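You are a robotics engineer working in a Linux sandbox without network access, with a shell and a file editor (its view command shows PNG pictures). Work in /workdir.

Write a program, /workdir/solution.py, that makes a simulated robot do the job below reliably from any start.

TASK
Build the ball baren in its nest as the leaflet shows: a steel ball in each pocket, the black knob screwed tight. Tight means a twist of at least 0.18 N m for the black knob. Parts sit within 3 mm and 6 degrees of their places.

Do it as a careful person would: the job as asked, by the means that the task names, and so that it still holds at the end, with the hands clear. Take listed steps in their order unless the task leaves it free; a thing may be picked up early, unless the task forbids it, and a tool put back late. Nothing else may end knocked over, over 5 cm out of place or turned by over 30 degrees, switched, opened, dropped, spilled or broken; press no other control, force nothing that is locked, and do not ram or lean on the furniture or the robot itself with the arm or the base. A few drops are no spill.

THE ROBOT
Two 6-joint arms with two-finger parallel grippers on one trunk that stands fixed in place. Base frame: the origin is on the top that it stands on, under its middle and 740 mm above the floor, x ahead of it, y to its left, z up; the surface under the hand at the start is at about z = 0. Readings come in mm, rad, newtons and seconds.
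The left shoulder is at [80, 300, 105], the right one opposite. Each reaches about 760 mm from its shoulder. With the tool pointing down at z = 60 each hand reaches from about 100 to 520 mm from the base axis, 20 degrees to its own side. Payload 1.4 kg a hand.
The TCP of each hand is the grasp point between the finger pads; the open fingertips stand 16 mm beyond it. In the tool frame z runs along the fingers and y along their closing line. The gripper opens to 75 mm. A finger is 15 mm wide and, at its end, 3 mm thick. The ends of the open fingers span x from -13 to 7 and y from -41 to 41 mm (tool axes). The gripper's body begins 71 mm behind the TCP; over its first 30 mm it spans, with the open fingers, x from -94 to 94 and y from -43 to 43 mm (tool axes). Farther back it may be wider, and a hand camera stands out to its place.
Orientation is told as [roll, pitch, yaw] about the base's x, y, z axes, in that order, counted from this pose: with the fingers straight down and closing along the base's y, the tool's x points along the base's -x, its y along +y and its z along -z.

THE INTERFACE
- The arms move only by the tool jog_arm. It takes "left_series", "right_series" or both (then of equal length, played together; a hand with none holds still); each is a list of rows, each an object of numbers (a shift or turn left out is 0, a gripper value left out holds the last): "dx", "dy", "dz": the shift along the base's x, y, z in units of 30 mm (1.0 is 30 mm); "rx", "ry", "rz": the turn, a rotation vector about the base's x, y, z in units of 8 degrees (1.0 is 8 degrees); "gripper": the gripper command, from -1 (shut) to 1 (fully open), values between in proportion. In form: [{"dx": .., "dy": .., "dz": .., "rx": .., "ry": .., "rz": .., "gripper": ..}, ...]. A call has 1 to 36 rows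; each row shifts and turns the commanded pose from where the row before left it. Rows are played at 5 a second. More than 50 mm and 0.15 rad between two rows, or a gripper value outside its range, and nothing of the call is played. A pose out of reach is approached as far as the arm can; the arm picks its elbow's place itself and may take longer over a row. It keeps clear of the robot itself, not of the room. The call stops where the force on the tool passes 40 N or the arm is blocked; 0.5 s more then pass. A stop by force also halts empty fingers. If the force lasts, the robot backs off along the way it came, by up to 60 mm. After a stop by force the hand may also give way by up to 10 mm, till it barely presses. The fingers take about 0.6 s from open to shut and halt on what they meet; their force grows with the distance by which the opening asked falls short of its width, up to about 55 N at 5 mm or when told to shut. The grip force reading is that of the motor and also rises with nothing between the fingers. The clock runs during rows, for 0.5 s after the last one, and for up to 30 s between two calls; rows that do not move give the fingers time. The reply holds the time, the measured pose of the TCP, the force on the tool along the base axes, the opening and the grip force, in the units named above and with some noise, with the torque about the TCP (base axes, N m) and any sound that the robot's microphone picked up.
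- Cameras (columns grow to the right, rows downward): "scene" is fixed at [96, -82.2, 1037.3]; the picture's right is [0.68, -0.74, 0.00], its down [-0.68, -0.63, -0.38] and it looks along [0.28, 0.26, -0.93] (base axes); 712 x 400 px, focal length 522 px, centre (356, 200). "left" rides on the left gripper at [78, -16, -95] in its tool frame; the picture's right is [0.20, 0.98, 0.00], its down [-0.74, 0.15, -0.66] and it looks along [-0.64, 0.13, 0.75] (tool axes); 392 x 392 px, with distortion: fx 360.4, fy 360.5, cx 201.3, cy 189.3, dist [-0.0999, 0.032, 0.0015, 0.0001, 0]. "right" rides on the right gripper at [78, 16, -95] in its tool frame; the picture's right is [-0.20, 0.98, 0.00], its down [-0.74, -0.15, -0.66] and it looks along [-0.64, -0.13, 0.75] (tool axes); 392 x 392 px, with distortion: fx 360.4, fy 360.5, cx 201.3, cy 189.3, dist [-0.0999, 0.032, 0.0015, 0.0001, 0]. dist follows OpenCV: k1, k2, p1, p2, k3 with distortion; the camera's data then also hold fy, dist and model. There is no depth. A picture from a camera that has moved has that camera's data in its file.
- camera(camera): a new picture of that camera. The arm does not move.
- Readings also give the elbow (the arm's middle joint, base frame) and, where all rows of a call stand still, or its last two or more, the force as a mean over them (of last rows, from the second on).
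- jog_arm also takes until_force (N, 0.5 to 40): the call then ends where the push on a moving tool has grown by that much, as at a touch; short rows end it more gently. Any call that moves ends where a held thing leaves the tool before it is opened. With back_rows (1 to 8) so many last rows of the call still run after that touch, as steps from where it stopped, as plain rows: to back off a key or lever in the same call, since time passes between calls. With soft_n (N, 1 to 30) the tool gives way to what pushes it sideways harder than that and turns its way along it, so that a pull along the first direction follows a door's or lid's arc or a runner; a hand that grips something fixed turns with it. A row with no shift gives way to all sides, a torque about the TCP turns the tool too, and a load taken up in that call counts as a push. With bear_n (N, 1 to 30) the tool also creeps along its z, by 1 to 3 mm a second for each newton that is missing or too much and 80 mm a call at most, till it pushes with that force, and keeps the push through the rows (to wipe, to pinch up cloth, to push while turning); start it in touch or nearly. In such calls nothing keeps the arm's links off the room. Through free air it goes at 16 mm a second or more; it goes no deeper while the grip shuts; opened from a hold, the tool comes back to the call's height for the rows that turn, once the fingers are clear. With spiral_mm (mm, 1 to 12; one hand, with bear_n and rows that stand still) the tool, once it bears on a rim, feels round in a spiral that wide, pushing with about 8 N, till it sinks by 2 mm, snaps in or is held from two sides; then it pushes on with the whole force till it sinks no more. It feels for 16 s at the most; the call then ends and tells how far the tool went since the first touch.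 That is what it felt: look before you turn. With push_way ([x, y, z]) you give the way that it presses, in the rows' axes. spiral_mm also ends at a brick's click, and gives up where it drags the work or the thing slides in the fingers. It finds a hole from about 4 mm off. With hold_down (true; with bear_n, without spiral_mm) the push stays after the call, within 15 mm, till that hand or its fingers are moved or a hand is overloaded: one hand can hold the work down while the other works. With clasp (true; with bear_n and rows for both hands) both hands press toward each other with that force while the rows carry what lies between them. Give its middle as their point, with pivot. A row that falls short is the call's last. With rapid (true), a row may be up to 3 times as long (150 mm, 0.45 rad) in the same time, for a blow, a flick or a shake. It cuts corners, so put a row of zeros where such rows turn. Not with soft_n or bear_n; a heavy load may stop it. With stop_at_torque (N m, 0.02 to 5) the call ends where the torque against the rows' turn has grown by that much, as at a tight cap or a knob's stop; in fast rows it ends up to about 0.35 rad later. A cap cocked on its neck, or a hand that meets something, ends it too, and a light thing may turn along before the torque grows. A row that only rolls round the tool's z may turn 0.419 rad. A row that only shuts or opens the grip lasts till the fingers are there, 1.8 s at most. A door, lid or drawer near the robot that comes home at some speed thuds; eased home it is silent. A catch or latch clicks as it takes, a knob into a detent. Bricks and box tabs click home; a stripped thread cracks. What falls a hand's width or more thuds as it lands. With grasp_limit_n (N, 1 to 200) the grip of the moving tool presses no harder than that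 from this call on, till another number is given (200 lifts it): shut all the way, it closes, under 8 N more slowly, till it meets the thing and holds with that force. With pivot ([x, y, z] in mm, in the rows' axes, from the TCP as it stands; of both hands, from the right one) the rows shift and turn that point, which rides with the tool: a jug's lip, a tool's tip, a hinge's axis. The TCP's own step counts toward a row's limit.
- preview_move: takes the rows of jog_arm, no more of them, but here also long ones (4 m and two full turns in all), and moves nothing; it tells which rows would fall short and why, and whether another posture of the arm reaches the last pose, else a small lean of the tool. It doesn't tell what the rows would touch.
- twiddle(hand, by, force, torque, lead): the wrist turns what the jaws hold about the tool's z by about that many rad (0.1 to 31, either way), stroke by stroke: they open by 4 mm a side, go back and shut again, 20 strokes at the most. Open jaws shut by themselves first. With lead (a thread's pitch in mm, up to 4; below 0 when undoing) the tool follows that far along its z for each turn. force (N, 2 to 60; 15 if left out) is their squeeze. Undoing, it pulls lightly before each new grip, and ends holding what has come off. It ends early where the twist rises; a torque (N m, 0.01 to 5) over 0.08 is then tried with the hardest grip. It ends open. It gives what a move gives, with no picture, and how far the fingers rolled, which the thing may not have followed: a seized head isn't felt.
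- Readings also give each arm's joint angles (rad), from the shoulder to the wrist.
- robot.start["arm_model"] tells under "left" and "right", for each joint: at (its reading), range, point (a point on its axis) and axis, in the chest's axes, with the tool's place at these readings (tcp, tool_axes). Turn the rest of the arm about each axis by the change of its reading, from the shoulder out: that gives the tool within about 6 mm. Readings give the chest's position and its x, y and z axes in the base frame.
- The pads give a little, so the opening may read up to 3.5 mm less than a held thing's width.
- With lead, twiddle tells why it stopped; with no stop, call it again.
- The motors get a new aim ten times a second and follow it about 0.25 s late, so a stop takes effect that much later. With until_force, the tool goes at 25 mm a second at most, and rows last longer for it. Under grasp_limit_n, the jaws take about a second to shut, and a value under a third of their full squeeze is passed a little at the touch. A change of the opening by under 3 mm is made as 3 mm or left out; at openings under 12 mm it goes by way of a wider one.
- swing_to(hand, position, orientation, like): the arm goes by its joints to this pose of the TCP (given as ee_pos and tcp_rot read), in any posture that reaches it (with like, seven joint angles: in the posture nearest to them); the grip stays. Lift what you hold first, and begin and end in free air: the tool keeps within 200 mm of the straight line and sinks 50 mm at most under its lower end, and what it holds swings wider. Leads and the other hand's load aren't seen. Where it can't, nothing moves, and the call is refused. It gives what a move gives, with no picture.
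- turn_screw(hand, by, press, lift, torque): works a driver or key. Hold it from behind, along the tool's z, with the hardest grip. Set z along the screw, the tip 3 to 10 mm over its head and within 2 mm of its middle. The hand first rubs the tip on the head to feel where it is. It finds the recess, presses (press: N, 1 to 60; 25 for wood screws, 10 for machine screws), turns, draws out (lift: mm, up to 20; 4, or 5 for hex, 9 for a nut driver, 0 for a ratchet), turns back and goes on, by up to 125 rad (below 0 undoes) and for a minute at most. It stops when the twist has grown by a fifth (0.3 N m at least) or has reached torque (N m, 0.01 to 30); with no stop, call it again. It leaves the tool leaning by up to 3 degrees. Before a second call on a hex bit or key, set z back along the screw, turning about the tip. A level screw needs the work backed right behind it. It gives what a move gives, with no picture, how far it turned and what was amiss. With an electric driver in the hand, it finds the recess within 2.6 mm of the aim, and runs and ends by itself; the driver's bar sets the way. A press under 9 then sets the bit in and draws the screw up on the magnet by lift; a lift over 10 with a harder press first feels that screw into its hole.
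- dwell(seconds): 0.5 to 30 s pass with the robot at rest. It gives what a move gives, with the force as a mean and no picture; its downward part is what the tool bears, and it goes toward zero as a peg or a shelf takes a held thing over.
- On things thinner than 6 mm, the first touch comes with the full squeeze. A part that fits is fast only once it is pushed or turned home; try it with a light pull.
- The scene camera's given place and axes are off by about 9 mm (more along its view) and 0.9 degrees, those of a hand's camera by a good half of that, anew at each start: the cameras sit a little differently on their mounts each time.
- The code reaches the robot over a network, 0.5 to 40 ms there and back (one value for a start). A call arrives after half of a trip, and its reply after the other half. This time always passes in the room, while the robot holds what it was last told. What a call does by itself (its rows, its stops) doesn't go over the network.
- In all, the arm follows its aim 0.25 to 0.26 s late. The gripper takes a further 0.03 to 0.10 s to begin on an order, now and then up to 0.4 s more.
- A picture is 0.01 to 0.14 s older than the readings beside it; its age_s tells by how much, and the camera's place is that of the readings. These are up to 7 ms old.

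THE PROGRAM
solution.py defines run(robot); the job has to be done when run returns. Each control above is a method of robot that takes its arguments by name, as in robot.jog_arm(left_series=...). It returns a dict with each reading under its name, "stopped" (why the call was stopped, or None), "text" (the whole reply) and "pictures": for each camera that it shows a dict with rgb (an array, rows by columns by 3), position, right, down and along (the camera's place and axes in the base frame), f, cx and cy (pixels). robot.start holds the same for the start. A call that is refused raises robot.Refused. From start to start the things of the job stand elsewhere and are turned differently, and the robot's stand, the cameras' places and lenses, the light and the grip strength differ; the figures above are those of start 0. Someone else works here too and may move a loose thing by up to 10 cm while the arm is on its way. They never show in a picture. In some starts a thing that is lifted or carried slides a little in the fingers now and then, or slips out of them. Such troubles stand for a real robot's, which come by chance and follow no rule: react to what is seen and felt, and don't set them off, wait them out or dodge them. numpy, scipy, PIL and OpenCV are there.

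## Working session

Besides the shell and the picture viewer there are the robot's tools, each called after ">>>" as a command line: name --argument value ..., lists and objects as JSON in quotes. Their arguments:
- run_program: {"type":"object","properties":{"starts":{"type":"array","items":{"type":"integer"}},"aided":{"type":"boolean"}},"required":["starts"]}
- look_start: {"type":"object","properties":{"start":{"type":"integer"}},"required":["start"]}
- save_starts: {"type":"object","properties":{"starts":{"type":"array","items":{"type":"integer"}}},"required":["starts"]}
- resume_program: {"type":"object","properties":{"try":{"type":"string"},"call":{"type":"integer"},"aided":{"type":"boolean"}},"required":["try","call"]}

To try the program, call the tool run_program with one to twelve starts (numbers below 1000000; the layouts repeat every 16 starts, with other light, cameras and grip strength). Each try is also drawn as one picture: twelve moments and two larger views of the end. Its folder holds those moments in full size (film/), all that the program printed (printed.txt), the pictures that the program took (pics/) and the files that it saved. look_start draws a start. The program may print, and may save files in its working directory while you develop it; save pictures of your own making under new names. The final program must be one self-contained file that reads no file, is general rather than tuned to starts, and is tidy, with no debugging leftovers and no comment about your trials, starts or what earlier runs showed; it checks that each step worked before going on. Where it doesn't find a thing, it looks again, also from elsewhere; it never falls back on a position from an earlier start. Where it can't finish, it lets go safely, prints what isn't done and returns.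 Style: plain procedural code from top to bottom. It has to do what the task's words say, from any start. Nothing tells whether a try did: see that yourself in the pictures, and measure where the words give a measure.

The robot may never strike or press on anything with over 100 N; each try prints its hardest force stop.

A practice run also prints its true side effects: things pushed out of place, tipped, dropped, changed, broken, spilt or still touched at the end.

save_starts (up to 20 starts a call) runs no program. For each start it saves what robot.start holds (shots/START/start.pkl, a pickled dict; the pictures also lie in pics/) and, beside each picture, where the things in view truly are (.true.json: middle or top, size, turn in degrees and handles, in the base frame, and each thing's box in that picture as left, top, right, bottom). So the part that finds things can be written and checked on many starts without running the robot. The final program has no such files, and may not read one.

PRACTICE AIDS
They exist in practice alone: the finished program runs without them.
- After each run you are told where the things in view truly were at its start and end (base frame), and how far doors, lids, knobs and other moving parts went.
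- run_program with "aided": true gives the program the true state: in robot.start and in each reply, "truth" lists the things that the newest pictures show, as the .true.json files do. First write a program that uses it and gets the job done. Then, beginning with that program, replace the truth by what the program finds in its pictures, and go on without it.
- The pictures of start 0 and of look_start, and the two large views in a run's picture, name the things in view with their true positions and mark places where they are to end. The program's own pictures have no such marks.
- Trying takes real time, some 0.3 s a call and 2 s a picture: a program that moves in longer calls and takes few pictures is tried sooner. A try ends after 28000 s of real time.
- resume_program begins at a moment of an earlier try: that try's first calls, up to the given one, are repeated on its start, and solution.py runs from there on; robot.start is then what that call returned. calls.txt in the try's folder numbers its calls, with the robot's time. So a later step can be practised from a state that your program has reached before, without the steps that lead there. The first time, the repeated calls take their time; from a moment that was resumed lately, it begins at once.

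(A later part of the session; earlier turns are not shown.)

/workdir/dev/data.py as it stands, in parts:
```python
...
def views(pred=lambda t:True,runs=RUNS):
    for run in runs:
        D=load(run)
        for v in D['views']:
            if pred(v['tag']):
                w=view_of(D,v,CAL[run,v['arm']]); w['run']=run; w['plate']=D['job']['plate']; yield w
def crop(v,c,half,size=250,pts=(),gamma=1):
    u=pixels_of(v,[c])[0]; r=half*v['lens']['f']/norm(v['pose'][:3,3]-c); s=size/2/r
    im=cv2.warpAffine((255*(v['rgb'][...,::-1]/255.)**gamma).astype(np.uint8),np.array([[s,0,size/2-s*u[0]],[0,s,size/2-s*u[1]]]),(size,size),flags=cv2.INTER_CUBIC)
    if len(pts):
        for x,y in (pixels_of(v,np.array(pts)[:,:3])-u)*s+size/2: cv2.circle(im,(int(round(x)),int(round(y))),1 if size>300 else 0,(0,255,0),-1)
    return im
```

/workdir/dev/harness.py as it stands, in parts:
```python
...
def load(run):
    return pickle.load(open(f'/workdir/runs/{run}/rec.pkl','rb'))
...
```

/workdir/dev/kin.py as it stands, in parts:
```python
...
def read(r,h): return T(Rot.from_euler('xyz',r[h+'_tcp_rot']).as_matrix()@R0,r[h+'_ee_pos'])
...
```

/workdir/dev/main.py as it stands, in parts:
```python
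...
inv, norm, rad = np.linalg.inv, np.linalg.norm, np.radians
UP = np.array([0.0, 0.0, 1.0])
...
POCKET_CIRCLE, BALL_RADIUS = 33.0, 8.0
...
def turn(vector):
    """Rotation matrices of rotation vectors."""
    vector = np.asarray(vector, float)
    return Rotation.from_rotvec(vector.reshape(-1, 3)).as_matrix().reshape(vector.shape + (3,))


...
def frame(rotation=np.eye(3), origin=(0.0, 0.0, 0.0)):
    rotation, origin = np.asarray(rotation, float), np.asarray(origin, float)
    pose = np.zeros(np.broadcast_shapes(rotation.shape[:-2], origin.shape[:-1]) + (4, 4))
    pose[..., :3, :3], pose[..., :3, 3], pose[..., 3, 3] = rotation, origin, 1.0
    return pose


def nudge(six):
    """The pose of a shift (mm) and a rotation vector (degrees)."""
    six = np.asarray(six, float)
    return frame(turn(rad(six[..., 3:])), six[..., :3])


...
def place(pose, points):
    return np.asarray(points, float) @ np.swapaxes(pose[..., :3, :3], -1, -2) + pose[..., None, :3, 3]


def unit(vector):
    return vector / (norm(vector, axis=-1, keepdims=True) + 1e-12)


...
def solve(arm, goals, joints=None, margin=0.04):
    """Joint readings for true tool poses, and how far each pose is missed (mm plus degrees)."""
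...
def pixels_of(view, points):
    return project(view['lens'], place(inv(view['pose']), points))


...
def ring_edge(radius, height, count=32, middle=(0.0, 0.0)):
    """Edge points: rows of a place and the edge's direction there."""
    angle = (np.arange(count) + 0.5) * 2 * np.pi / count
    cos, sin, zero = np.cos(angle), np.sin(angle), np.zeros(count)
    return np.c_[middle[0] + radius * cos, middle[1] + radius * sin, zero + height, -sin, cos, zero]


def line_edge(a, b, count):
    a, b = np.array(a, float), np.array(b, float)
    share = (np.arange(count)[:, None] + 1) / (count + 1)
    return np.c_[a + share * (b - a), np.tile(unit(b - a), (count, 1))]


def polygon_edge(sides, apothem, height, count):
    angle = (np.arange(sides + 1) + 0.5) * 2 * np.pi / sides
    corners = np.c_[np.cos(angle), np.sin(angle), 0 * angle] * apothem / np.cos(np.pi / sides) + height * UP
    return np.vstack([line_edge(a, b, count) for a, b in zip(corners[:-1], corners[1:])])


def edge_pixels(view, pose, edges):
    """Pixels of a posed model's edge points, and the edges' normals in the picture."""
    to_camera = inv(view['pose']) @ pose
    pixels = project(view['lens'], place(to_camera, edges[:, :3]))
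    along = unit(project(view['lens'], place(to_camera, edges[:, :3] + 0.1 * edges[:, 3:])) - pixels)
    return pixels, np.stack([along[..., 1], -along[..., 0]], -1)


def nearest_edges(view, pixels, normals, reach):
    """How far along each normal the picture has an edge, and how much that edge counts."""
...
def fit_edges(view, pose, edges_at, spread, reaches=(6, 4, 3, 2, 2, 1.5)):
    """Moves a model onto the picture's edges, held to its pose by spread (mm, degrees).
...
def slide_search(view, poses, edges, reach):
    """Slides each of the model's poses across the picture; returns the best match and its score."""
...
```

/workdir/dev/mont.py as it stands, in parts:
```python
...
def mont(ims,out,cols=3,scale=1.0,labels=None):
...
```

```bash
cd /workdir; cat solution.py; cat dev/harness.py dev/exp1.py dev/data.py dev/fake.py dev/mont.py; cat dev/t9.py dev/t10.py
```

```text
import sys; sys.path.insert(0,'/workdir/dev')
import harness, exp1
def run(robot): harness.record(robot,exp1.go)
"""Development only: records calls and views of a run."""
import sys, pickle, traceback, copy, time
sys.path.insert(0,'/workdir/dev')
import numpy as np
import main as M
np.set_printoptions(precision=1,suppress=True,linewidth=170)
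class Rec:
    def __init__(s,robot):
        s._r=robot; s.start=robot.start; s.Refused=robot.Refused; s.calls=[]; s.views=[]; s.truth=robot.start.get('truth'); s.notes=[]; s.job={}; s.tag=None
    def __getattr__(s,k):
        def f(**kw):
            r=getattr(s._r,k)(**kw); s.calls.append((k,kw,{a:b for a,b in r.items() if a!='text' or r.get('stopped') or k not in('jog_arm','camera')}))
            if r.get('truth'): s.truth=r['truth']
            return r
        return f
def record(robot,fn):
    R=Rec(robot); look=M.look
    def look2(job,arm):
        v=look(job,arm); v['call']=len(R.calls)
        R.views.append(dict(call=len(R.calls),arm=arm['name'],pose=v['pose'].copy(),tool=v['tool'].copy(),joints=v['joints'],reading=v['reading'],width=v['width'],errors=arm['errors'].copy(),tag=getattr(R,'tag',None),truth=R.truth))
        R.job=job
        return v
    M.look=look2; t=time.process_time()
    try: fn(R)
    except Exception: traceback.print_exc(file=sys.stdout)
    job={k:v for k,v in getattr(R,'job',{}).items() if k not in('robot','views')}
    pickle.dump(dict(start=robot.start,calls=R.calls,views=R.views,job=job,notes=R.notes),open('rec.pkl','wb'))
    print('cpu %.0f s'%(time.process_time()-t))
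def load(run):
    return pickle.load(open(f'/workdir/runs/{run}/rec.pkl','rb'))
def view_of(D,v,errors=None):
    arm=M.make_arm(D['start'],v['arm']); arm['errors']=v['errors'] if errors is None else errors
    pic=D['calls'][v['call']-1][2]['pictures'][v['arm']]
    tool=M.correction(arm,v['joints'])@v['reading']@M.inv(arm['mount'])
    w=M.make_view(pic['rgb'],arm['lens'],tool@M.camera_mount(arm))
    w.update(joints=v['joints'],reading=v['reading'],tool=tool,width=v['width'],call=v['call'],tag=v['tag'],truth=v['truth'],arm=arm)
    M.mask_fingers(w,arm); return w
def draw(view,pts,s=2,im=None,col=(0,255,0),gamma=1,r=None):
    import cv2
    if im is None: im=cv2.resize((255*(view['rgb'][...,::-1]/255.)**gamma).astype(np.uint8),None,fx=s,fy=s,interpolation=cv2.INTER_CUBIC)
    if len(pts):
      for x,y in (M.pixels_of(view,np.array(pts)[:,:3])+.5)*s-.5:
        if abs(x)<5000 and abs(y)<5000: cv2.circle(im,(int(round(x)),int(round(y))),r if r is not None else 0 if s<3 else 1,col,-1)
    return im
from harness import *
from main import *
look=lambda j,a: M.look(j,a)
def calib_poses(job,arm,count):
    P=job['plate'][:3,3]
    b,d,z,yaw,lean,roll=grid(np.arange(-90,91,30),[40,100,160,220],[110,150,190],[-30,0,30],[-5,10,25],[-15,0,15])
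    head=bearing(arm,P)+b
    spot=np.c_[P[0]-d*np.cos(rad(head)),P[1]-d*np.sin(rad(head)),z]
    G=frame(attitude(head+yaw*0.5,lean,roll),spot)
    loc=place(inv(G@camera_mount(arm)),[P])[:,0]; u=project(arm['lens'],loc)
    G=G[(np.abs(u[:,0]-196)<70)&(u[:,1]>60)&(u[:,1]<125)&(loc[:,2]<330)]
    G=G[room_around(job,place(G,hand_points(arm,75)),posts_but(job)).min(1)>18]
    q,miss=solve(arm,G,margin=0.08); G,q=G[miss<0.5],q[miss<0.5]
    wq=q*[2,1,1,1,1.5,0.7]; ch=[int(np.argmin(norm(wq-wq.mean(0),axis=1)))]
    while len(ch)<count: ch.append(int(np.argmax(norm(wq[:,None]-wq[ch],axis=2).min(1))))
    order=[ch.pop(0)]
    while ch: order.append(ch.pop(int(np.argmin(norm(wq[ch]-wq[order[-1]],axis=1)))))
    return G[order]
def go(R):
    st=R.start; job=dict(robot=R,reply=st,arms=[make_arm(st,n) for n in('left','right')],plate=None,things=[],stack=[(68,23),(4,75)])
    for arm in job['arms']: park(job,arm)
    R.camera(camera='scene'); truth={}
    T=st['truth']+R.truth
    for arm in job['arms']:
        s=arm['side']; R.tag='far'
        for h in (40,5,-30,-65):
            travel(job,arm,outlook(arm,h*s,220,170,5)); look(job,arm); T+=R.truth
        R.tag='near'
        for h in (-75,-35,5,45):
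            travel(job,arm,outlook(arm,h*s,170,112,-14)); look(job,arm); T+=R.truth
        P=[t for t in T if t['name']=='ball plate'][0]['centre']; job['plate']=frame(origin=[P[0],P[1],23])
        R.tag='plate'
        for i,G in enumerate(calib_poses(job,arm,10)):
            set_opening(job,arm,[75,75,75,75,75,75,75,50,30,16][i])
            st_=travel(job,arm,G); look(job,arm)
            if st_: print(st_)
        set_opening(job,arm,75)
        seen=set()
        for t in T:
            c=np.array(t['centre']); k=(t['name'],*c)
            if k in seen or t['name'].split()[-1] not in ('ball','disc','ring','cover','collar','knob'): continue
            seen.add(k)
            rho=norm(c[:2]-arm['points'][0][:2])
            if (c[1]-P[1]+(0 if 'knob' not in k[0] else 150*s))*s<-20 or rho>540: continue
            R.tag=('close',k[0],c)
            if 'ball' in k[0] and len(seen)%2: continue
            for yaw in ((0,) if 'ball' in k[0] else (0,-50*s)):
                G=frame(attitude(bearing(arm,c)+yaw,max(5,(rho-380)/6)),c); G[:3,3]-=G[:3,2]*(t['size'][2]/2+45)
                while room_around(job,place(G,hand_points(arm,75)),posts_but(job)).min()<14 and G[2,3]<130: G[2,3]+=5
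                if solve(arm,G)[1]>8 or G[2,3]>=130: continue
                job['things']=[dict(pose=frame(origin=u['centre']),bulk=[(u['size'][0]/2,u['foot_top_z'][1]+6)]) for u in T if u['name'].split()[-1] in ('disc','cover','knob')]
                st_=travel(job,arm,G,spare=20); look(job,arm)
                if st_: print(st_)
        park(job,arm)
from harness import *
from main import *
from mont import mont
F,CAL=pickle.load(open('/workdir/dev/cal.pkl','rb'))
RUNS=['007_start0','007_start6']+['008_start%d'%s for s in (18,21,23,25,28,30)]
def views(pred=lambda t:True,runs=RUNS):
    for run in runs:
        D=load(run)
        for v in D['views']:
            if pred(v['tag']):
                w=view_of(D,v,CAL[run,v['arm']]); w['run']=run; w['plate']=D['job']['plate']; yield w
def crop(v,c,half,size=250,pts=(),gamma=1):
    u=pixels_of(v,[c])[0]; r=half*v['lens']['f']/norm(v['pose'][:3,3]-c); s=size/2/r
    im=cv2.warpAffine((255*(v['rgb'][...,::-1]/255.)**gamma).astype(np.uint8),np.array([[s,0,size/2-s*u[0]],[0,s,size/2-s*u[1]]]),(size,size),flags=cv2.INTER_CUBIC)
    if len(pts):
        for x,y in (pixels_of(v,np.array(pts)[:,:3])-u)*s+size/2: cv2.circle(im,(int(round(x)),int(round(y))),1 if size>300 else 0,(0,255,0),-1)
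    return im
# kinematic stand-in to catch plain bugs before a real try
from harness import *
import json
from main import *
class Fake:
    Refused=type('Refused',(Exception,),{})
    def __init__(s,n):
        s.start=pickle.load(open(f'/workdir/shots/{n}/start.pkl','rb')); s.start['truth']=json.load(open(f'/workdir/shots/{n}/pics/000_scene.true.json'))['things']
        s.r=dict(s.start); s.arms={h:make_arm(s.start,h) for h in('left','right')}
    def jog_arm(s,**kw):
        s.r=dict(s.r)
        for h,a in s.arms.items():
            G=tool_reading(s.r,h); q=np.array(s.r[h+'_joint angles'])[JOINTS]
            rows=kw.get(h+'_series',[]); assert len(rows)<=36
            for row in rows:
                d=np.array([row.get(k,0) for k in('dx','dy','dz')])*30; w=rad(np.array([row.get(k,0) for k in('rx','ry','rz')])*8)
                assert norm(d)<=50 and norm(w)<=0.15,(d,w)
                G=frame(turn(w)@G[:3,:3],G[:3,3]+d)
                if 'gripper' in row: s.r[h+'_grip_width']=37.5*(row['gripper']+1)
            if rows:
                q,miss=solve(a,G,None,0)
                if miss>1: print('miss',miss)
                s.r[h+'_ee_pos']=G[:3,3]; s.r[h+'_tcp_rot']=Rotation.from_matrix(G[:3,:3]@POINTING_DOWN).as_euler('xyz'); s.r[h+'_joint angles']=np.insert(q,2,0)
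        return s.r
    def camera(s,camera):
        p=dict(s.start['pictures'][camera])
        if camera!='scene':
            C=tool_reading(s.r,camera)@s.arms[camera]['mount']; p.update(position=C[:3,3],right=C[:3,0],down=C[:3,1],along=C[:3,2])
        return dict(pictures={camera:p},truth=s.start['truth'])
import sys,cv2,numpy as np
def mont(ims,out,cols=3,scale=1.0,labels=None):
    ims=[cv2.imread(i) if isinstance(i,str) else i for i in ims]
    ims=[cv2.resize(i,None,fx=scale,fy=scale,interpolation=cv2.INTER_CUBIC if scale>1 else cv2.INTER_AREA) for i in ims]
    h=max(i.shape[0] for i in ims); w=max(i.shape[1] for i in ims)
    rows=(len(ims)+cols-1)//cols
    W=np.zeros((rows*h,cols*w,3),np.uint8)
    for k,i in enumerate(ims):
        if i.ndim==2: i=cv2.cvtColor(i,cv2.COLOR_GRAY2BGR)
        i=i.copy()
        if labels: cv2.putText(i,str(labels[k]),(3,14),0,0.45,(0,255,255),1)
        W[k//cols*h:k//cols*h+i.shape[0],k%cols*w:k%cols*w+i.shape[1]]=i
    cv2.imwrite(out,W)
if __name__=='__main__':
    mont(sys.argv[4:],sys.argv[1],int(sys.argv[2]),float(sys.argv[3]),[a.split('/')[-1][:-4] for a in sys.argv[4:]])
from harness import *
from main import *
import main as M, glob, os
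from mont import mont
np.set_printoptions(precision=2)
runs=['007_start0','007_start6']+['008_start%d'%s for s in (18,21,23,25,28,30)]
A=[]
for run in runs:
    D=load(run); P=D['job']['plate']
    for h in ('left','right'):
        arm=make_arm(D['start'],h); obs=[]; V=[view_of(D,v) for v in D['views'] if v['arm']==h]
        for v in V:
            if v['tag']!='plate': continue
            v['free'][2:-2,2:-2]=1
            pose,q=fit_plate(v,P,45,(-6,-3,0,3,6),(0.94,1,1.06))
            if q>0.6: obs.append((v['joints'],v['reading'],inv(v['pose'])@pose))
        st=np.percentile([v['rgb'] for v in V if v['width']>74],85,axis=0)
        fv=[(75,make_view(st,arm['lens'],arm['mount']))]+[(37.5*2*w/75,make_view(v['rgb'],arm['lens'],arm['mount'])) for v,w in zip([v for v in V if v['width']<74],(50,30,16))]
        E=finger_edges(75); v=fv[0][1]
        pose,s=slide_search(v,nearer_and_farther(v,frame(),np.arange(.84,1.17,.02)),E,45)
        pose,q=fit_edges(v,pose,lambda _:E,[10,10,10,1,1,1],(8,6,4,3,2,2))
        mount=inv(pose)@arm['mount']; d=inv(arm['mount'])@mount
        print(run,h,len(obs),'%.2f %.2f'%(s,q),d[:3,3],np.degrees(turn_vector(d[:3,:3])),[v['width'] for v in V if v['width']<74])
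        A.append(dict(run=run,arm=arm,obs=obs,fv=fv,mount=mount,P=P))
pickle.dump(A,open('/tmp/A.pkl','wb'))
mont([draw(dict(a['fv'][0][1],pose=a['mount'],rgb=a['fv'][0][1]['rgb']),finger_edges(75),2,gamma=.6)[200:700] for a in A[:4]],'/tmp/m.png',2)
from harness import *
from main import *
import main as M
from mont import mont
np.set_printoptions(precision=2)
A=pickle.load(open('/tmp/A.pkl','rb'))
F=np.array([[7.0, 22.5, -53.0],[6,14,-32], [5.0, 7.0, -11.0], [5.0, 2.0, 15.5],[4.5, 0.0, 16.0], [-4.5, 0.0, 15.0],[-22,0,-6], [-52.0, 1.0, -34.0]]); F0=F.copy()
CN=(10,10,20,2,8,12,12)
def fe(F,w): return np.vstack([line_edge(c[i],c[i+1],n) for c in [finger_points(F,s,w) for s in(-1,1)] for i,n in enumerate(CN)])
for a in A:
    d=inv(a['arm']['mount'])@a['mount']; a['x']=np.zeros(24); a['x'][MOUNT]=np.r_[d[:3,3],np.degrees(turn_vector(d[:3,:3]))]
    a['q'],a['rd'],a['seen']=[np.array(k) for k in zip(*a['obs'])]
def plate_res(a,x):
    arm=a['arm']; E=correction(arm,a['q'],x)@a['rd']@nudge(x[MOUNT])@a['seen']
    return np.c_[E[:,:3,3]-a['P'][:3,3],np.degrees(turn_vector(E[:,:3,:3]))]
def fin_res(a,x,F):
    C=inv(a['arm']['mount']@nudge(x[MOUNT]))
    return np.concatenate([((project(a['arm']['lens'],place(C,fe(F,w)[:,:3]))-u)*n).sum(1)*k for w,u,n,k in a['ed']])
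def res(a,x,F): return np.r_[(plate_res(a,x)/[.5,.5,.5,.15,.15,.15]).ravel(),fin_res(a,x,F)/1.5,x/ERROR_SPREAD]
def prior(F): return np.r_[(F-F0).ravel()/4,(F[[0,1,6,7],2]-F0[[0,1,6,7],2])/.3]
for it,reach in enumerate((6,5,4,3,3,2,2,2,2,2)):
    H=np.zeros((24*len(A)+F.size,)*2); g=np.zeros(len(H)); o=24*len(A)
    for i,a in enumerate(A):
        a['ed']=[]
        for w,v in a['fv']:
            v['pose']=a['arm']['mount']@nudge(a['x'][MOUNT]); v['free'][-40:]=0
            u,n=edge_pixels(v,frame(),fe(F,w)); d,k=nearest_edges(v,u,n,reach)
            a['ed'].append((w,u+d[:,None]*n,n,np.sqrt(k/(1+(d/reach*2.5)**2))*(1 if w==75 else .4)))
        r=res(a,a['x'],F); Jx=np.array([(res(a,a['x']+e,F)-r)/1e-3 for e in 1e-3*np.eye(24)]+[(res(a,a['x'],F+e.reshape(F.shape))-r)/1e-3 for e in 1e-3*np.eye(F.size)]).T
        w=1/np.sqrt(1+(r/2)**2); idx=np.r_[24*i:24*i+24,o:o+F.size]
        H[np.ix_(idx,idx)]+=(Jx.T*w)@Jx; g[idx]+=(Jx.T*w)@r
    r=prior(F); Jp=np.array([(prior(F+e.reshape(F.shape))-r)/1e-3 for e in 1e-3*np.eye(F.size)]).T
    H[o:,o:]+=Jp.T@Jp; g[o:]+=Jp.T@r
    s=-np.linalg.solve(H,g); F=F+s[o:].reshape(F.shape)
    for i,a in enumerate(A): a['x']=a['x']+s[24*i:24*i+24]
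print(F); print(np.sqrt(np.diag(inv(H)))[o:].reshape(F.shape)[3:6])
for a in A: print(a['run'][4:],a['arm']['name'][0],'plate',np.sqrt((plate_res(a,a['x'])**2).mean(0)),'fin %.2f'%fin_res(a,a['x'],F).std(),np.round(a['x'][OFFSETS],1),np.round(a['x'][MOUNT],1))
X=np.array([a['x'] for a in A]); print('mean',X.mean(0)); print('sd',X.std(0))
pickle.dump((F,{(a['run'],a['arm']['name']):a['x'] for a in A}),open('/workdir/dev/cal.pkl','wb'))
mont([draw(A[i]['fv'][j][1],fe(F,A[i]['fv'][j][0]),3,gamma=.6)[300:750,100:1150] for i,j in ((0,0),(3,2))],'/tmp/m.png',1)
```

View /workdir/start0/pics/000_scene.png

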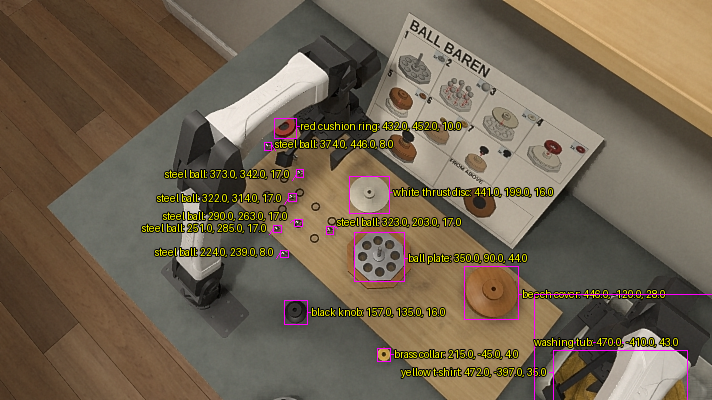

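```bash
cd /workdir; python3 -c "
import json
d=json.load(open('shots/6/pics/000_scene.true.json'))
print(d.keys())
for t in d['things']: print({k:v for k,v in t.items() if k!='box'})
"; ls runs; ls runs/008_start18 runs/008_start18/film
```

```text
dict_keys(['time_s', 'things'])
{'name': 'steel ball', 'centre': [232.0, 128.0, 17.0], 'size': [16.0, 16.0, 16.0], 'yaw': -75.0, 'tilt': 0, 'foot_top_z': [9.0, 25.0]}
{'name': 'steel ball', 'centre': [188.0, 145.0, 17.0], 'size': [16.0, 16.0, 16.0], 'yaw': -33.0, 'tilt': 0, 'foot_top_z': [9.0, 25.0]}
{'name': 'steel ball', 'centre': [207.0, 314.0, 17.0], 'size': [16.0, 16.0, 16.0], 'yaw': -94.0, 'tilt': 0, 'foot_top_z': [9.0, 25.0]}
{'name': 'steel ball', 'centre': [188.0, 237.0, 17.0], 'size': [16.0, 16.0, 16.0], 'yaw': -4.0, 'tilt': 0, 'foot_top_z': [9.0, 25.0]}
{'name': 'steel ball', 'centre': [353.0, 405.0, 8.0], 'size': [16.0, 16.0, 16.0], 'yaw': -170.0, 'tilt': 0, 'foot_top_z': [0.0, 16.0]}
{'name': 'steel ball', 'centre': [364.0, 325.0, 17.0], 'size': [16.0, 16.0, 16.0], 'yaw': 107.0, 'tilt': 0, 'foot_top_z': [9.0, 25.0]}
{'name': 'steel ball', 'centre': [300.0, 405.0, 8.0], 'size': [16.0, 16.0, 16.0], 'yaw': -70.0, 'tilt': 0, 'foot_top_z': [0.0, 16.0]}
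{'name': 'steel ball', 'centre': [405.0, 278.0, 17.0], 'size': [16.0, 16.0, 16.0], 'yaw': 36.0, 'tilt': 0, 'foot_top_z': [9.0, 25.0]}
{'name': 'white thrust disc', 'centre': [422.0, 199.0, 16.0], 'size': [86.0, 86.0, 14.0], 'yaw': 12.0, 'tilt': 0, 'foot_top_z': [9.0, 23.0]}
{'name': 'red cushion ring', 'centre': [424.0, 335.0, 14.0], 'size': [50.0, 50.0, 10.0], 'yaw': -159.0, 'tilt': 0, 'foot_top_z': [9.0, 19.0]}
{'name': 'beech cover', 'centre': [370.0, -120.0, 28.0], 'size': [102.0, 102.0, 37.0], 'yaw': -90.0, 'tilt': 0, 'foot_top_z': [9.0, 46.0]}
{'name': 'brass collar', 'centre': [141.0, -25.0, 4.0], 'size': [24.0, 24.0, 8.0], 'yaw': 19.0, 'tilt': 0, 'foot_top_z': [0.0, 8.0]}
{'name': 'black knob', 'centre': [159.0, 82.0, 18.0], 'size': [44.0, 44.0, 31.0], 'yaw': -47.0, 'tilt': 60, 'foot_top_z': [-14.0, 51.0]}
{'name': 'yellow t-shirt', 'centre': [422.0, -447.0, 35.0], 'corners': [[321.0, -398.0, 8.0], [473.0, -566.0, 14.0], [522.0, -493.0, 6.0], [352.0, -351.0, 11.0]], 'top_z': 113.0, 'own_corners': [[345.0, -454.0, 5.0], [417.0, -445.0, 6.0], [473.0, -548.0, 5.0], [368.0, -372.0, 5.0]], 'lies_open': 0.21, 'neck': [508.0, -471.0, 9.0]}
{'name': 'washing tub', 'centre': [420.0, -460.0, 43.0], 'size': [250.0, 230.0, 85.0], 'yaw': -90.0, 'tilt': 0, 'foot_top_z': [0.0, 85.0]}
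{'name': 'baren work board', 'centre': [325.0, 40.0, 10.0], 'size': [680.0, 280.0, 19.0], 'yaw': -90.0, 'tilt': 0, 'foot_top_z': [0.0, 19.0]}
002_start0
003_start0
004_start0
004_start3
005_start1
006_start1
007_start0
007_start6
008_start18
008_start21
008_start23
008_start25
008_start28
008_start30
runs/008_start18:
calls.txt
film
film.png
pics
printed.txt
rec.pkl
solution.py

runs/008_start18/film:
00_0s.png
01_10s.png
02_26s.png
03_38s.png
04_54s.png
05_67s.png
06_87s.png
07_99s.png
08_114s.png
09_128s.png
10_150s.png
11_164s.png
```

```bash
cd /workdir/dev; cat > t11.py <<'E'
from data import *
import collections
C=collections.defaultdict(list)
for v in views(lambda t:isinstance(t,tuple) and 'ball' not in t[1]):
    t=[t for t in v['truth'] if t['name']==v['tag'][1]]
    if not t: continue
    v['t']=t[0]; C[v['tag'][1].split()[-1]].append(v)
pickle.dump(dict(C),open('/tmp/close.pkl','wb'))
print({k:len(v) for k,v in C.items()})
ims=[]
for k,h in (('disc',52),('cover',62),('knob',32),('ring',32),('collar',18)):
    for v in C[k][::max(1,len(C[k])//4)][:4]: ims.append(crop(v,np.array(v['t']['centre']),h,300,gamma=.7))
mont(ims,'/tmp/m.png',4)
E
python3 t11.py
```

```text
{'disc': 12, 'ring': 16, 'knob': 22, 'cover': 16, 'collar': 16}
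```

View /tmp/m.png

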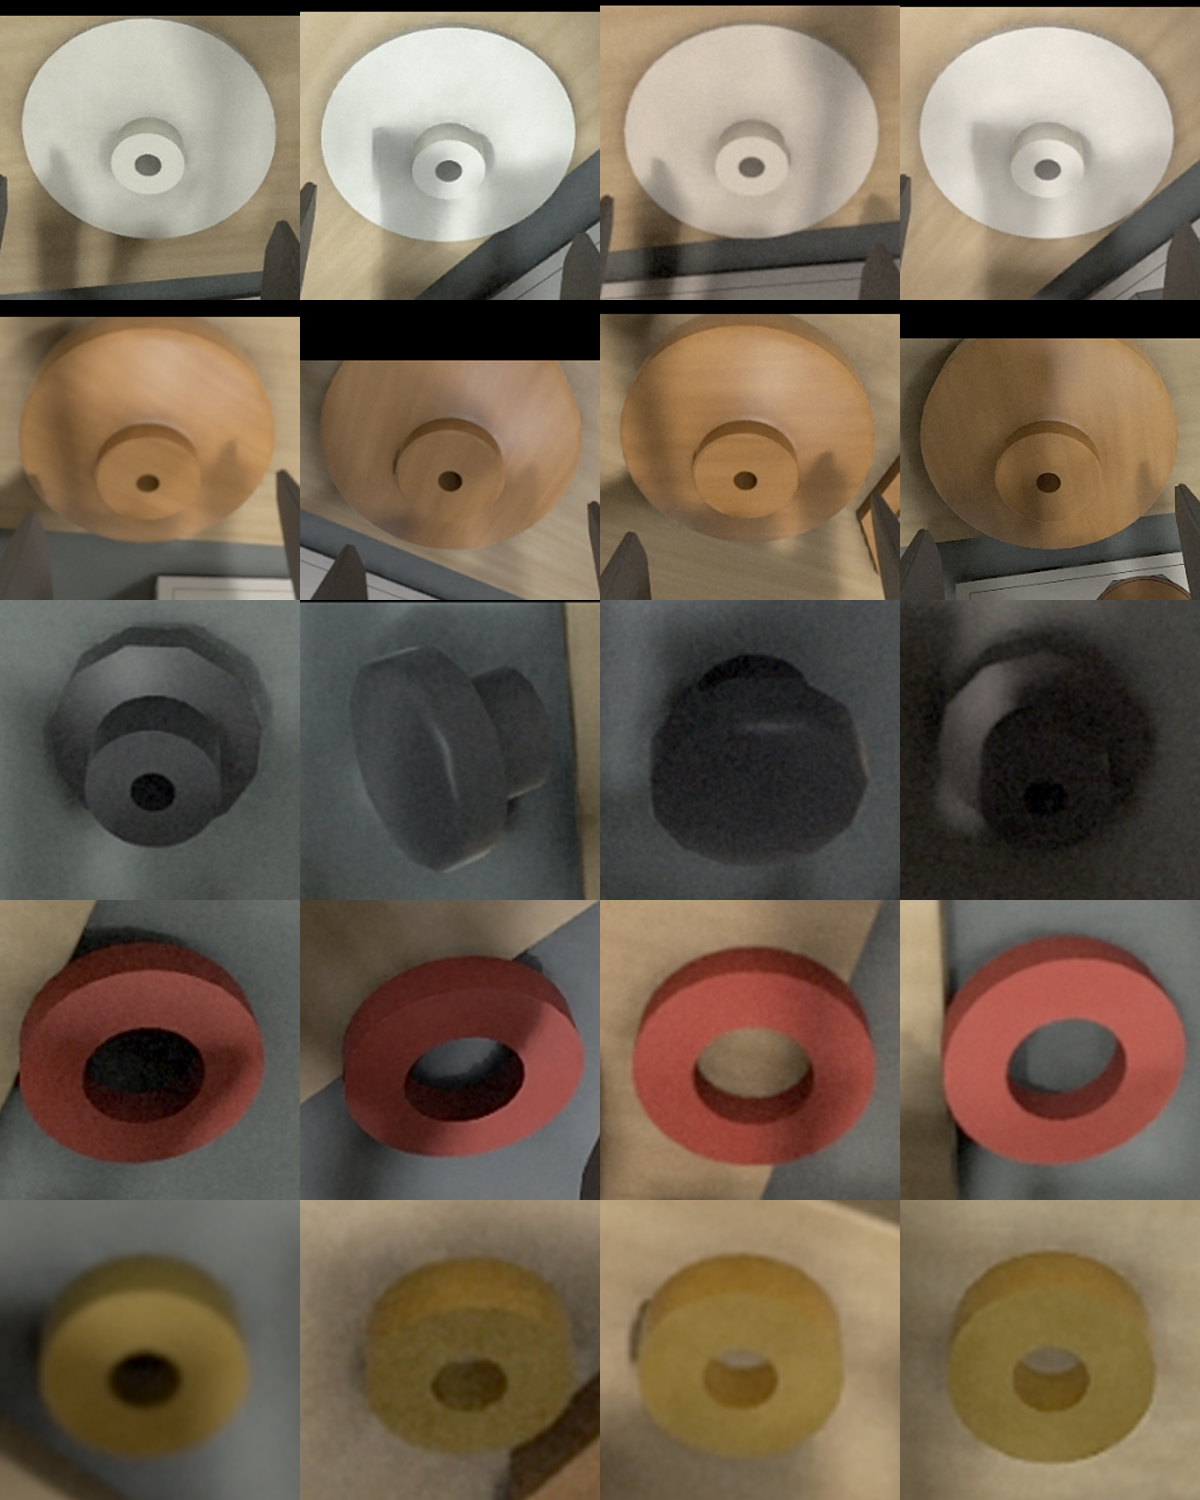

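```bash
cd /workdir/dev; cat > t12.py <<'E'
from data import *
C=pickle.load(open('/tmp/close.pkl','rb'))
ims=[crop(v,np.array(v['t']['centre']),32,240,gamma=.5) for v in C['knob']]
mont(ims,'/tmp/m.png',6)
print([(v['t']['tilt'],v['t']['yaw']) for v in C['knob']])
E
python3 t12.py
```

```text
[(180, -71.0), (180, -71.0), (180, -71.0), (180, -71.0), (60, -47.0), (60, -47.0), (60, -47.0), (60, -47.0), (0, -141.0), (0, -141.0), (0, 2.0), (0, 2.0), (0, 2.0), (0, 2.0), (180, -27.0), (180, -27.0), (0, -164.0), (0, -164.0), (0, 0.0), (0, 0.0), (0, -115.0), (0, -115.0)]
```

View /tmp/m.png

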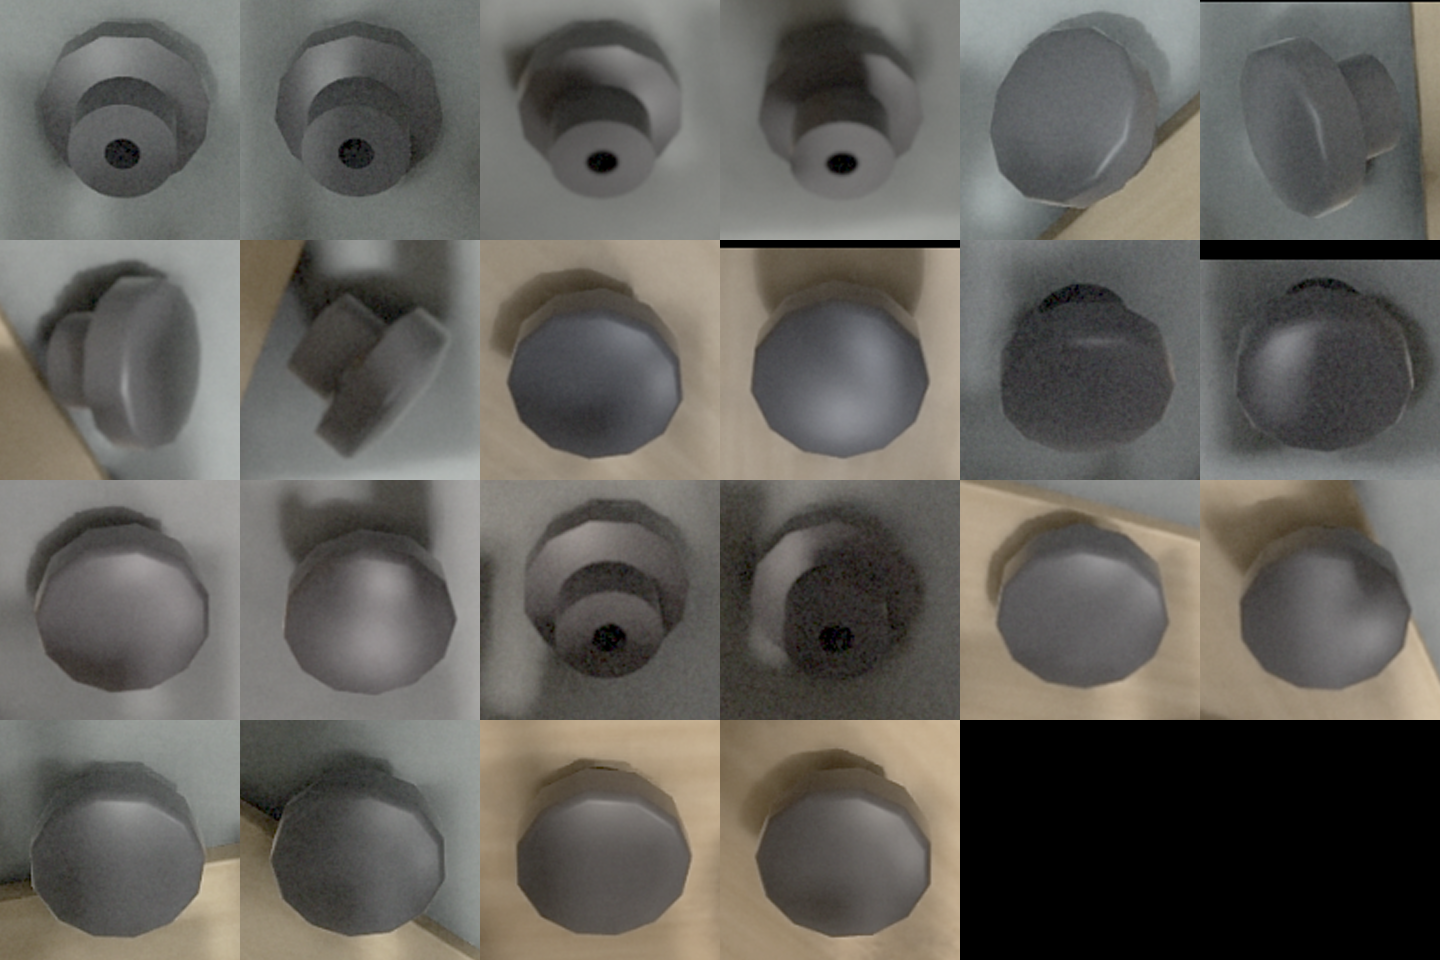

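```bash
cd /workdir/dev; cat >> main.py <<'E'


# ---------------------------------------------------------------- the parts

# Each part is round about its z. Its profile lists (radius, height) from its underside up.
PARTS = {
    'disc': {'profile': np.array([[43, 0], [43, 4], [12, 4], [12, 14.0]]), 'bore': 4.4},
    'ring': {'profile': np.array([[25, 0], [25, 10.0]]), 'bore': 12.5},
    'cover': {'profile': np.array([[51, 0], [51, 8], [19, 27], [19, 37.0]]), 'bore': 4.4},
    'collar': {'profile': np.array([[12, 0], [12, 8.0]]), 'bore': 4.4},
    'knob': {'profile': np.array([[13, 0], [13, 14], [21.6, 18], [21.6, 29.5], [20, 31.0]]), 'bore': 4.0},
}


def outline(kind, eye):
    """The edges of a part that are seen from this place in its own axes."""
    if kind == 'ball':
        distance, way = norm(eye), unit(eye)
        rim = ring_edge(BALL_RADIUS * np.sqrt(1 - (BALL_RADIUS / distance) ** 2), BALL_RADIUS ** 2 / distance, 32)
        axes = upright(way)
        return np.c_[rim[:, :3] @ axes.T, rim[:, 3:] @ axes.T]
    profile, bore = PARTS[kind]['profile'], PARTS[kind]['bore']
    top = profile[-1, 1]
    edges = [ring_edge(radius, height, int(16 + radius)) for radius, height in profile]
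    if kind != 'knob' or eye[2] < 0:
        edges.append(ring_edge(bore, top if eye[2] > 0 else 0, int(12 + bore)))
    heading, distance = np.arctan2(eye[1], eye[0]), np.hypot(eye[0], eye[1])
    for (r0, z0), (r1, z1) in zip(profile[:-1], profile[1:]):
        grazing = (r0 + (r1 - r0) * (eye[2] - z0) / max(z1 - z0, 1e-6)) / (distance + 1e-6)
        for angle in heading + np.arccos(grazing) * np.array([-1, 1]) if abs(grazing) < 1 else ():
            way = np.array([np.cos(angle), np.sin(angle), 0])
            edges.append(line_edge(r0 * way + z0 * UP, r1 * way + z1 * UP, int((z1 - z0) / 3)))
    edges = np.vstack(edges)
    sight = edges[:, None, :3] + unit(eye - edges[:, :3])[:, None] * np.geomspace(1, 70, 16)[:, None]
    radius, height = np.hypot(sight[..., 0], sight[..., 1]), sight[..., 2]
    solid = (radius < np.interp(height, profile[:, 1] + 1e-3 * np.arange(len(profile)), profile[:, 0]) - 0.1)
    return edges[~(solid & (radius > bore + 0.1) & (height > 0.1) & (height < top - 0.1)).any(1)]


def upright(axis):
    """The smallest turn that brings z onto this axis."""
    swing = np.cross(UP, axis) + [1e-9, 0, 0]
    return turn(swing / norm(swing, axis=-1, keepdims=True) * np.arccos(np.clip(axis[..., 2:], -1, 1)))


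def fit_part(view, kind, pose, spread, reaches=(6, 4, 3, 2, 2, 1.5)):
    return fit_edges(view, pose, lambda at: outline(kind, (inv(at) @ view['pose'])[:3, 3]), spread, reaches)
E
cat > t13.py <<'E'
from data import *
import main as M
C=pickle.load(open('/tmp/close.pkl','rb'))
np.set_printoptions(precision=2)
def start(v,k):
    t=v['t']; h=PARTS[k]['profile'][-1,1]; c=np.array(t['centre'])
    if t['tilt'] in (0,180):
        ax=UP*(1 if t['tilt']==0 else -1); c[2]=t['foot_top_z'][0]+h/2; cand=[frame(upright(ax),c-ax*h/2)]
    else:
        cand=[]
        for a in rad(np.arange(0,360,10)):
            s=np.sin(rad(t['tilt'])); ax=np.array([s*np.cos(a),s*np.sin(a),np.cos(rad(t['tilt']))]); cand.append(frame(upright(ax),c-ax*h/2))
    best=None
    for p in cand:
        E=outline(k,(inv(p)@v['pose'])[:3,3]); p,s=slide_search(v,[p],E,8)
        if best is None or s>best[0]: best=(s,p)
    return best[1]
ims=[]
for k in sys.argv[1:]:
    V=C[k]
    for v in V: v['p']=start(v,k)
    P=PARTS[k]['profile']; P0=P.copy()
    for it,reach in enumerate((8,7,6,5,4,4,3,3,2,2,2,2)):
        rows=[]
        for v in V:
            flat=v['t']['tilt'] in (0,180)
            v['p'],v['q']=fit_part(v,k,v['p'],[1,1,.05,.05,.05,.01] if flat else [1,1,.3,1,1,.01],(reach,))
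            E=outline(k,(inv(v['p'])@v['pose'])[:3,3]); E=E[np.abs(E[:,5])<1e-6]
            u,n=edge_pixels(v,v['p'],E); d,w=nearest_edges(v,u,n,reach)
            r=np.hypot(E[:,0],E[:,1]); allp=np.vstack([P,[PARTS[k]['bore'],P[-1,1]],[PARTS[k]['bore'],0]]); idx=norm(np.c_[r,E[:,2]][:,None]-allp,axis=2).argmin(1)
            Jr=((pixels_of(v,place(v['p'],E[:,:3]+.01*np.c_[E[:,:2]/r[:,None],0*r]))-u)*n).sum(1)/.01
            Jz=((pixels_of(v,place(v['p'],E[:,:3]+.01*UP))-u)*n).sum(1)/.01
            rows.append(np.c_[idx,Jr,Jz,d,w/(1+(d/(.3*reach))**2)])
        R=np.vstack(rows)
        for i in range(len(P)+1):
            r=R[R[:,0]==i] if i<len(P) else R[R[:,0]>=i]
            fixz=i in (0,len(P)-1,len(P))
            J=r[:,1:3]*[1,0 if fixz else 1]; s=np.linalg.solve((J.T*r[:,4])@J+np.eye(2)*10,(J.T*r[:,4])@r[:,3])
            if i<len(P): P[i]+=s
            else: PARTS[k]['bore']+=s[0]
    print(k,P.tolist().__repr__() if 0 else P.round(2).tolist(),'bore %.2f'%PARTS[k]['bore'],'q',np.array([v['q'] for v in V]))
    print('  xy err',np.array([(place(v['p'],[[0,0,P[-1,1]/2]])[0]-v['t']['centre'])[:2] for v in V]).std(0))
    for v in V[::max(1,len(V)//4)][:4]: ims.append(crop(v,np.array(v['t']['centre']),P[:,0].max()*1.3+3,350,place(v['p'],outline(k,(inv(v['p'])@v['pose'])[:3,3])[:,:3]),gamma=.6))
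mont(ims,'/tmp/m.png',4)
E
python3 t13.py disc cover knob ring collar
```

```text
disc [[41.43, 0.0], [43.1, 3.79], [12.03, 3.89], [12.01, 14.0]] bore 4.31 q [0.95 0.94 0.97 0.93 0.96 0.89 0.94 0.93 0.95 0.92 0.97 0.91]
  xy err [0.88 1.12]
cover [[50.48, 0.0], [51.83, 7.37], [19.93, 28.11], [19.85, 37.0]] bore 4.28 q [0.42 0.38 0.52 0.44 0.42 0.4  0.47 0.5  0.52 0.47 0.   0.18 0.43 0.48 0.41 0.47]
  xy err [1.22 1.37]
knob [[13.05, 0.0], [13.03, 14.02], [21.17, 18.68], [21.17, 29.0], [20.25, 31.0]] bore 4.20 q [0.68 0.75 0.62 0.57 0.53 0.53 0.64 0.54 0.51 0.64 0.5  0.46 0.54 0.57 0.71 0.61 0.64 0.59 0.62 0.5  0.58 0.53]
  xy err [1.45 0.89]
ring [[24.89, 0.0], [25.04, 10.0]] bore 12.56 q [0.96 0.95 0.97 0.99 0.99 0.97 0.97 0.97 0.98 0.97 0.97 0.98 0.94 0.95 0.93 0.98]
  xy err [1.43 1.68]
collar [[11.99, 0.0], [12.03, 8.0]] bore 4.30 q [0.97 0.9  0.97 0.94 0.85 0.92 0.93 0.93 0.91 0.95 0.86 0.94 0.93 0.96 0.95 0.98]
  xy err [0.92 0.77]
```

View /tmp/m.png

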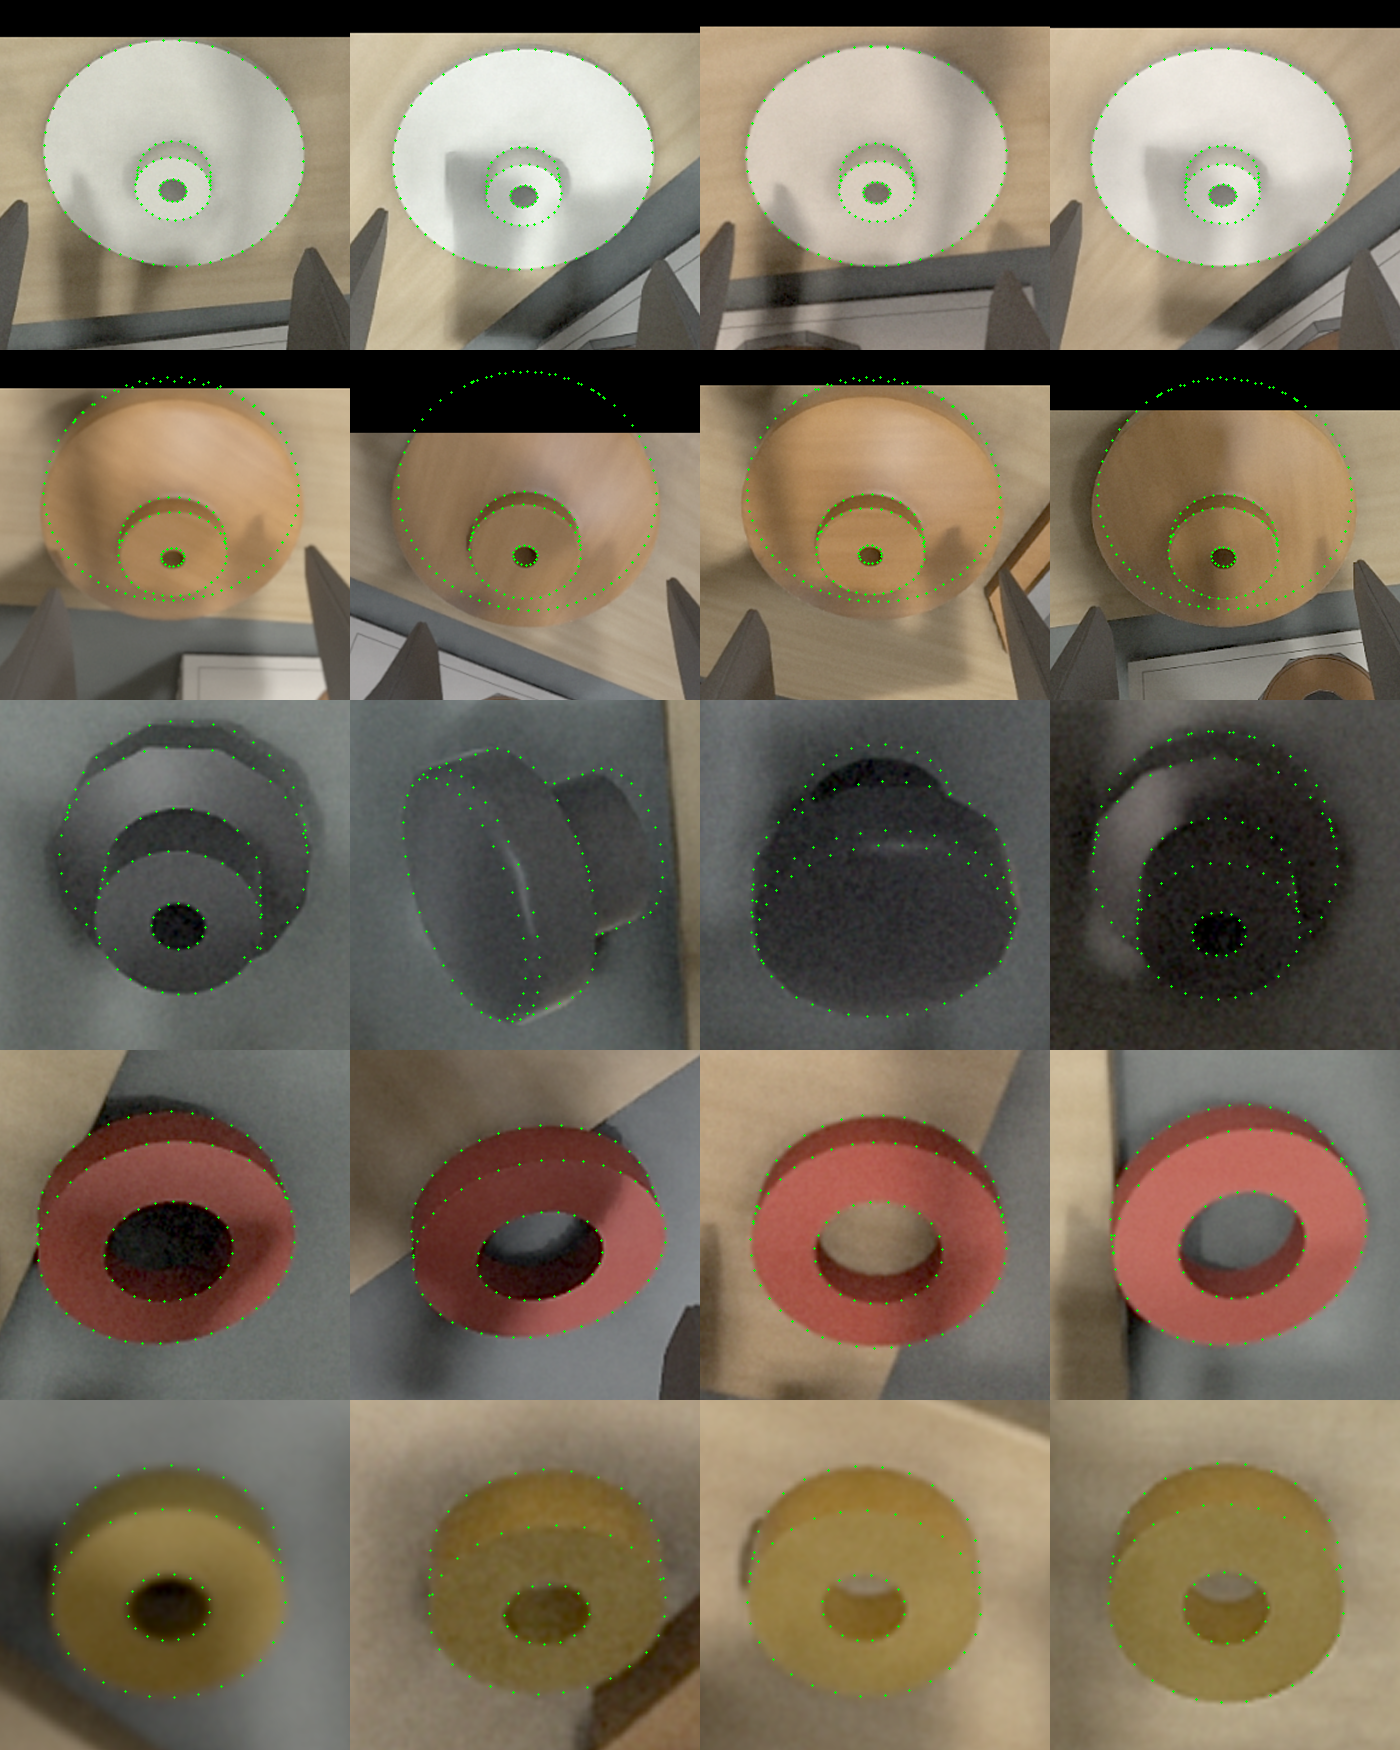

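```bash
cd /workdir/dev; python3 - <<'E'
s=open('main.py').read()
s=s.replace("[[43, 0], [43, 4], [12, 4], [12, 14.0]]), 'bore': 4.4","[[43, 0], [43, 4], [12, 4], [12, 14.0]]), 'bore': 4.3")
s=s.replace("[[51, 0], [51, 8], [19, 27], [19, 37.0]]), 'bore': 4.4","[[51, 0], [51, 17], [20, 28], [20, 37.0]]), 'bore': 4.3")
s=s.replace("[[12, 0], [12, 8.0]]), 'bore': 4.4","[[12, 0], [12, 8.0]]), 'bore': 4.3")
s=s.replace("[[13, 0], [13, 14], [21.6, 18], [21.6, 29.5], [20, 31.0]]), 'bore': 4.0","[[13, 0], [13, 14], [21.2, 18.5], [21.2, 29.5], [20.2, 31.0]]), 'bore': 4.2")
s=s.replace("""    edges = [ring_edge(radius, height, int(16 + radius)) for radius, height in profile]
""","""    edges = [polygon_edge(12, radius, height, 3) if kind == 'knob' and radius > 15
             else ring_edge(radius, height, int(16 + radius)) for radius, height in profile]
""")
open('main.py','w').write(s)
s=open('t13.py').read()
s=s.replace("    best=None\n","    best=None\n    if k=='knob': cand=[p@nudge([0,0,0,0,0,a]) for p in cand for a in range(0,30,6)]\n")
s=s.replace("[1,1,.05,.05,.05,.01] if flat else [1,1,.3,1,1,.01]","[1,1,.05,.05,.05,2] if flat else [1,1,.3,1,1,1]")
open('t13.py','w').write(s)
E
python3 t13.py cover knob
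```

```text
cover [[50.92, 0.0], [50.92, 20.11], [19.92, 27.74], [19.88, 37.0]] bore 4.31 q [0.74 0.6  0.78 0.67 0.79 0.72 0.77 0.73 0.77 0.76 0.1  0.55 0.82 0.7  0.72 0.76]
  xy err [0.82 1.15]
knob [[13.06, 0.0], [13.0, 14.15], [20.85, 19.13], [20.97, 29.01], [20.03, 31.0]] bore 4.21 q [0.72 0.72 0.6  0.55 0.62 0.67 0.68 0.5  0.62 0.71 0.61 0.54 0.64 0.7  0.68 0.61 0.69 0.68 0.68 0.56 0.66 0.64]
  xy err [1.41 0.85]
```

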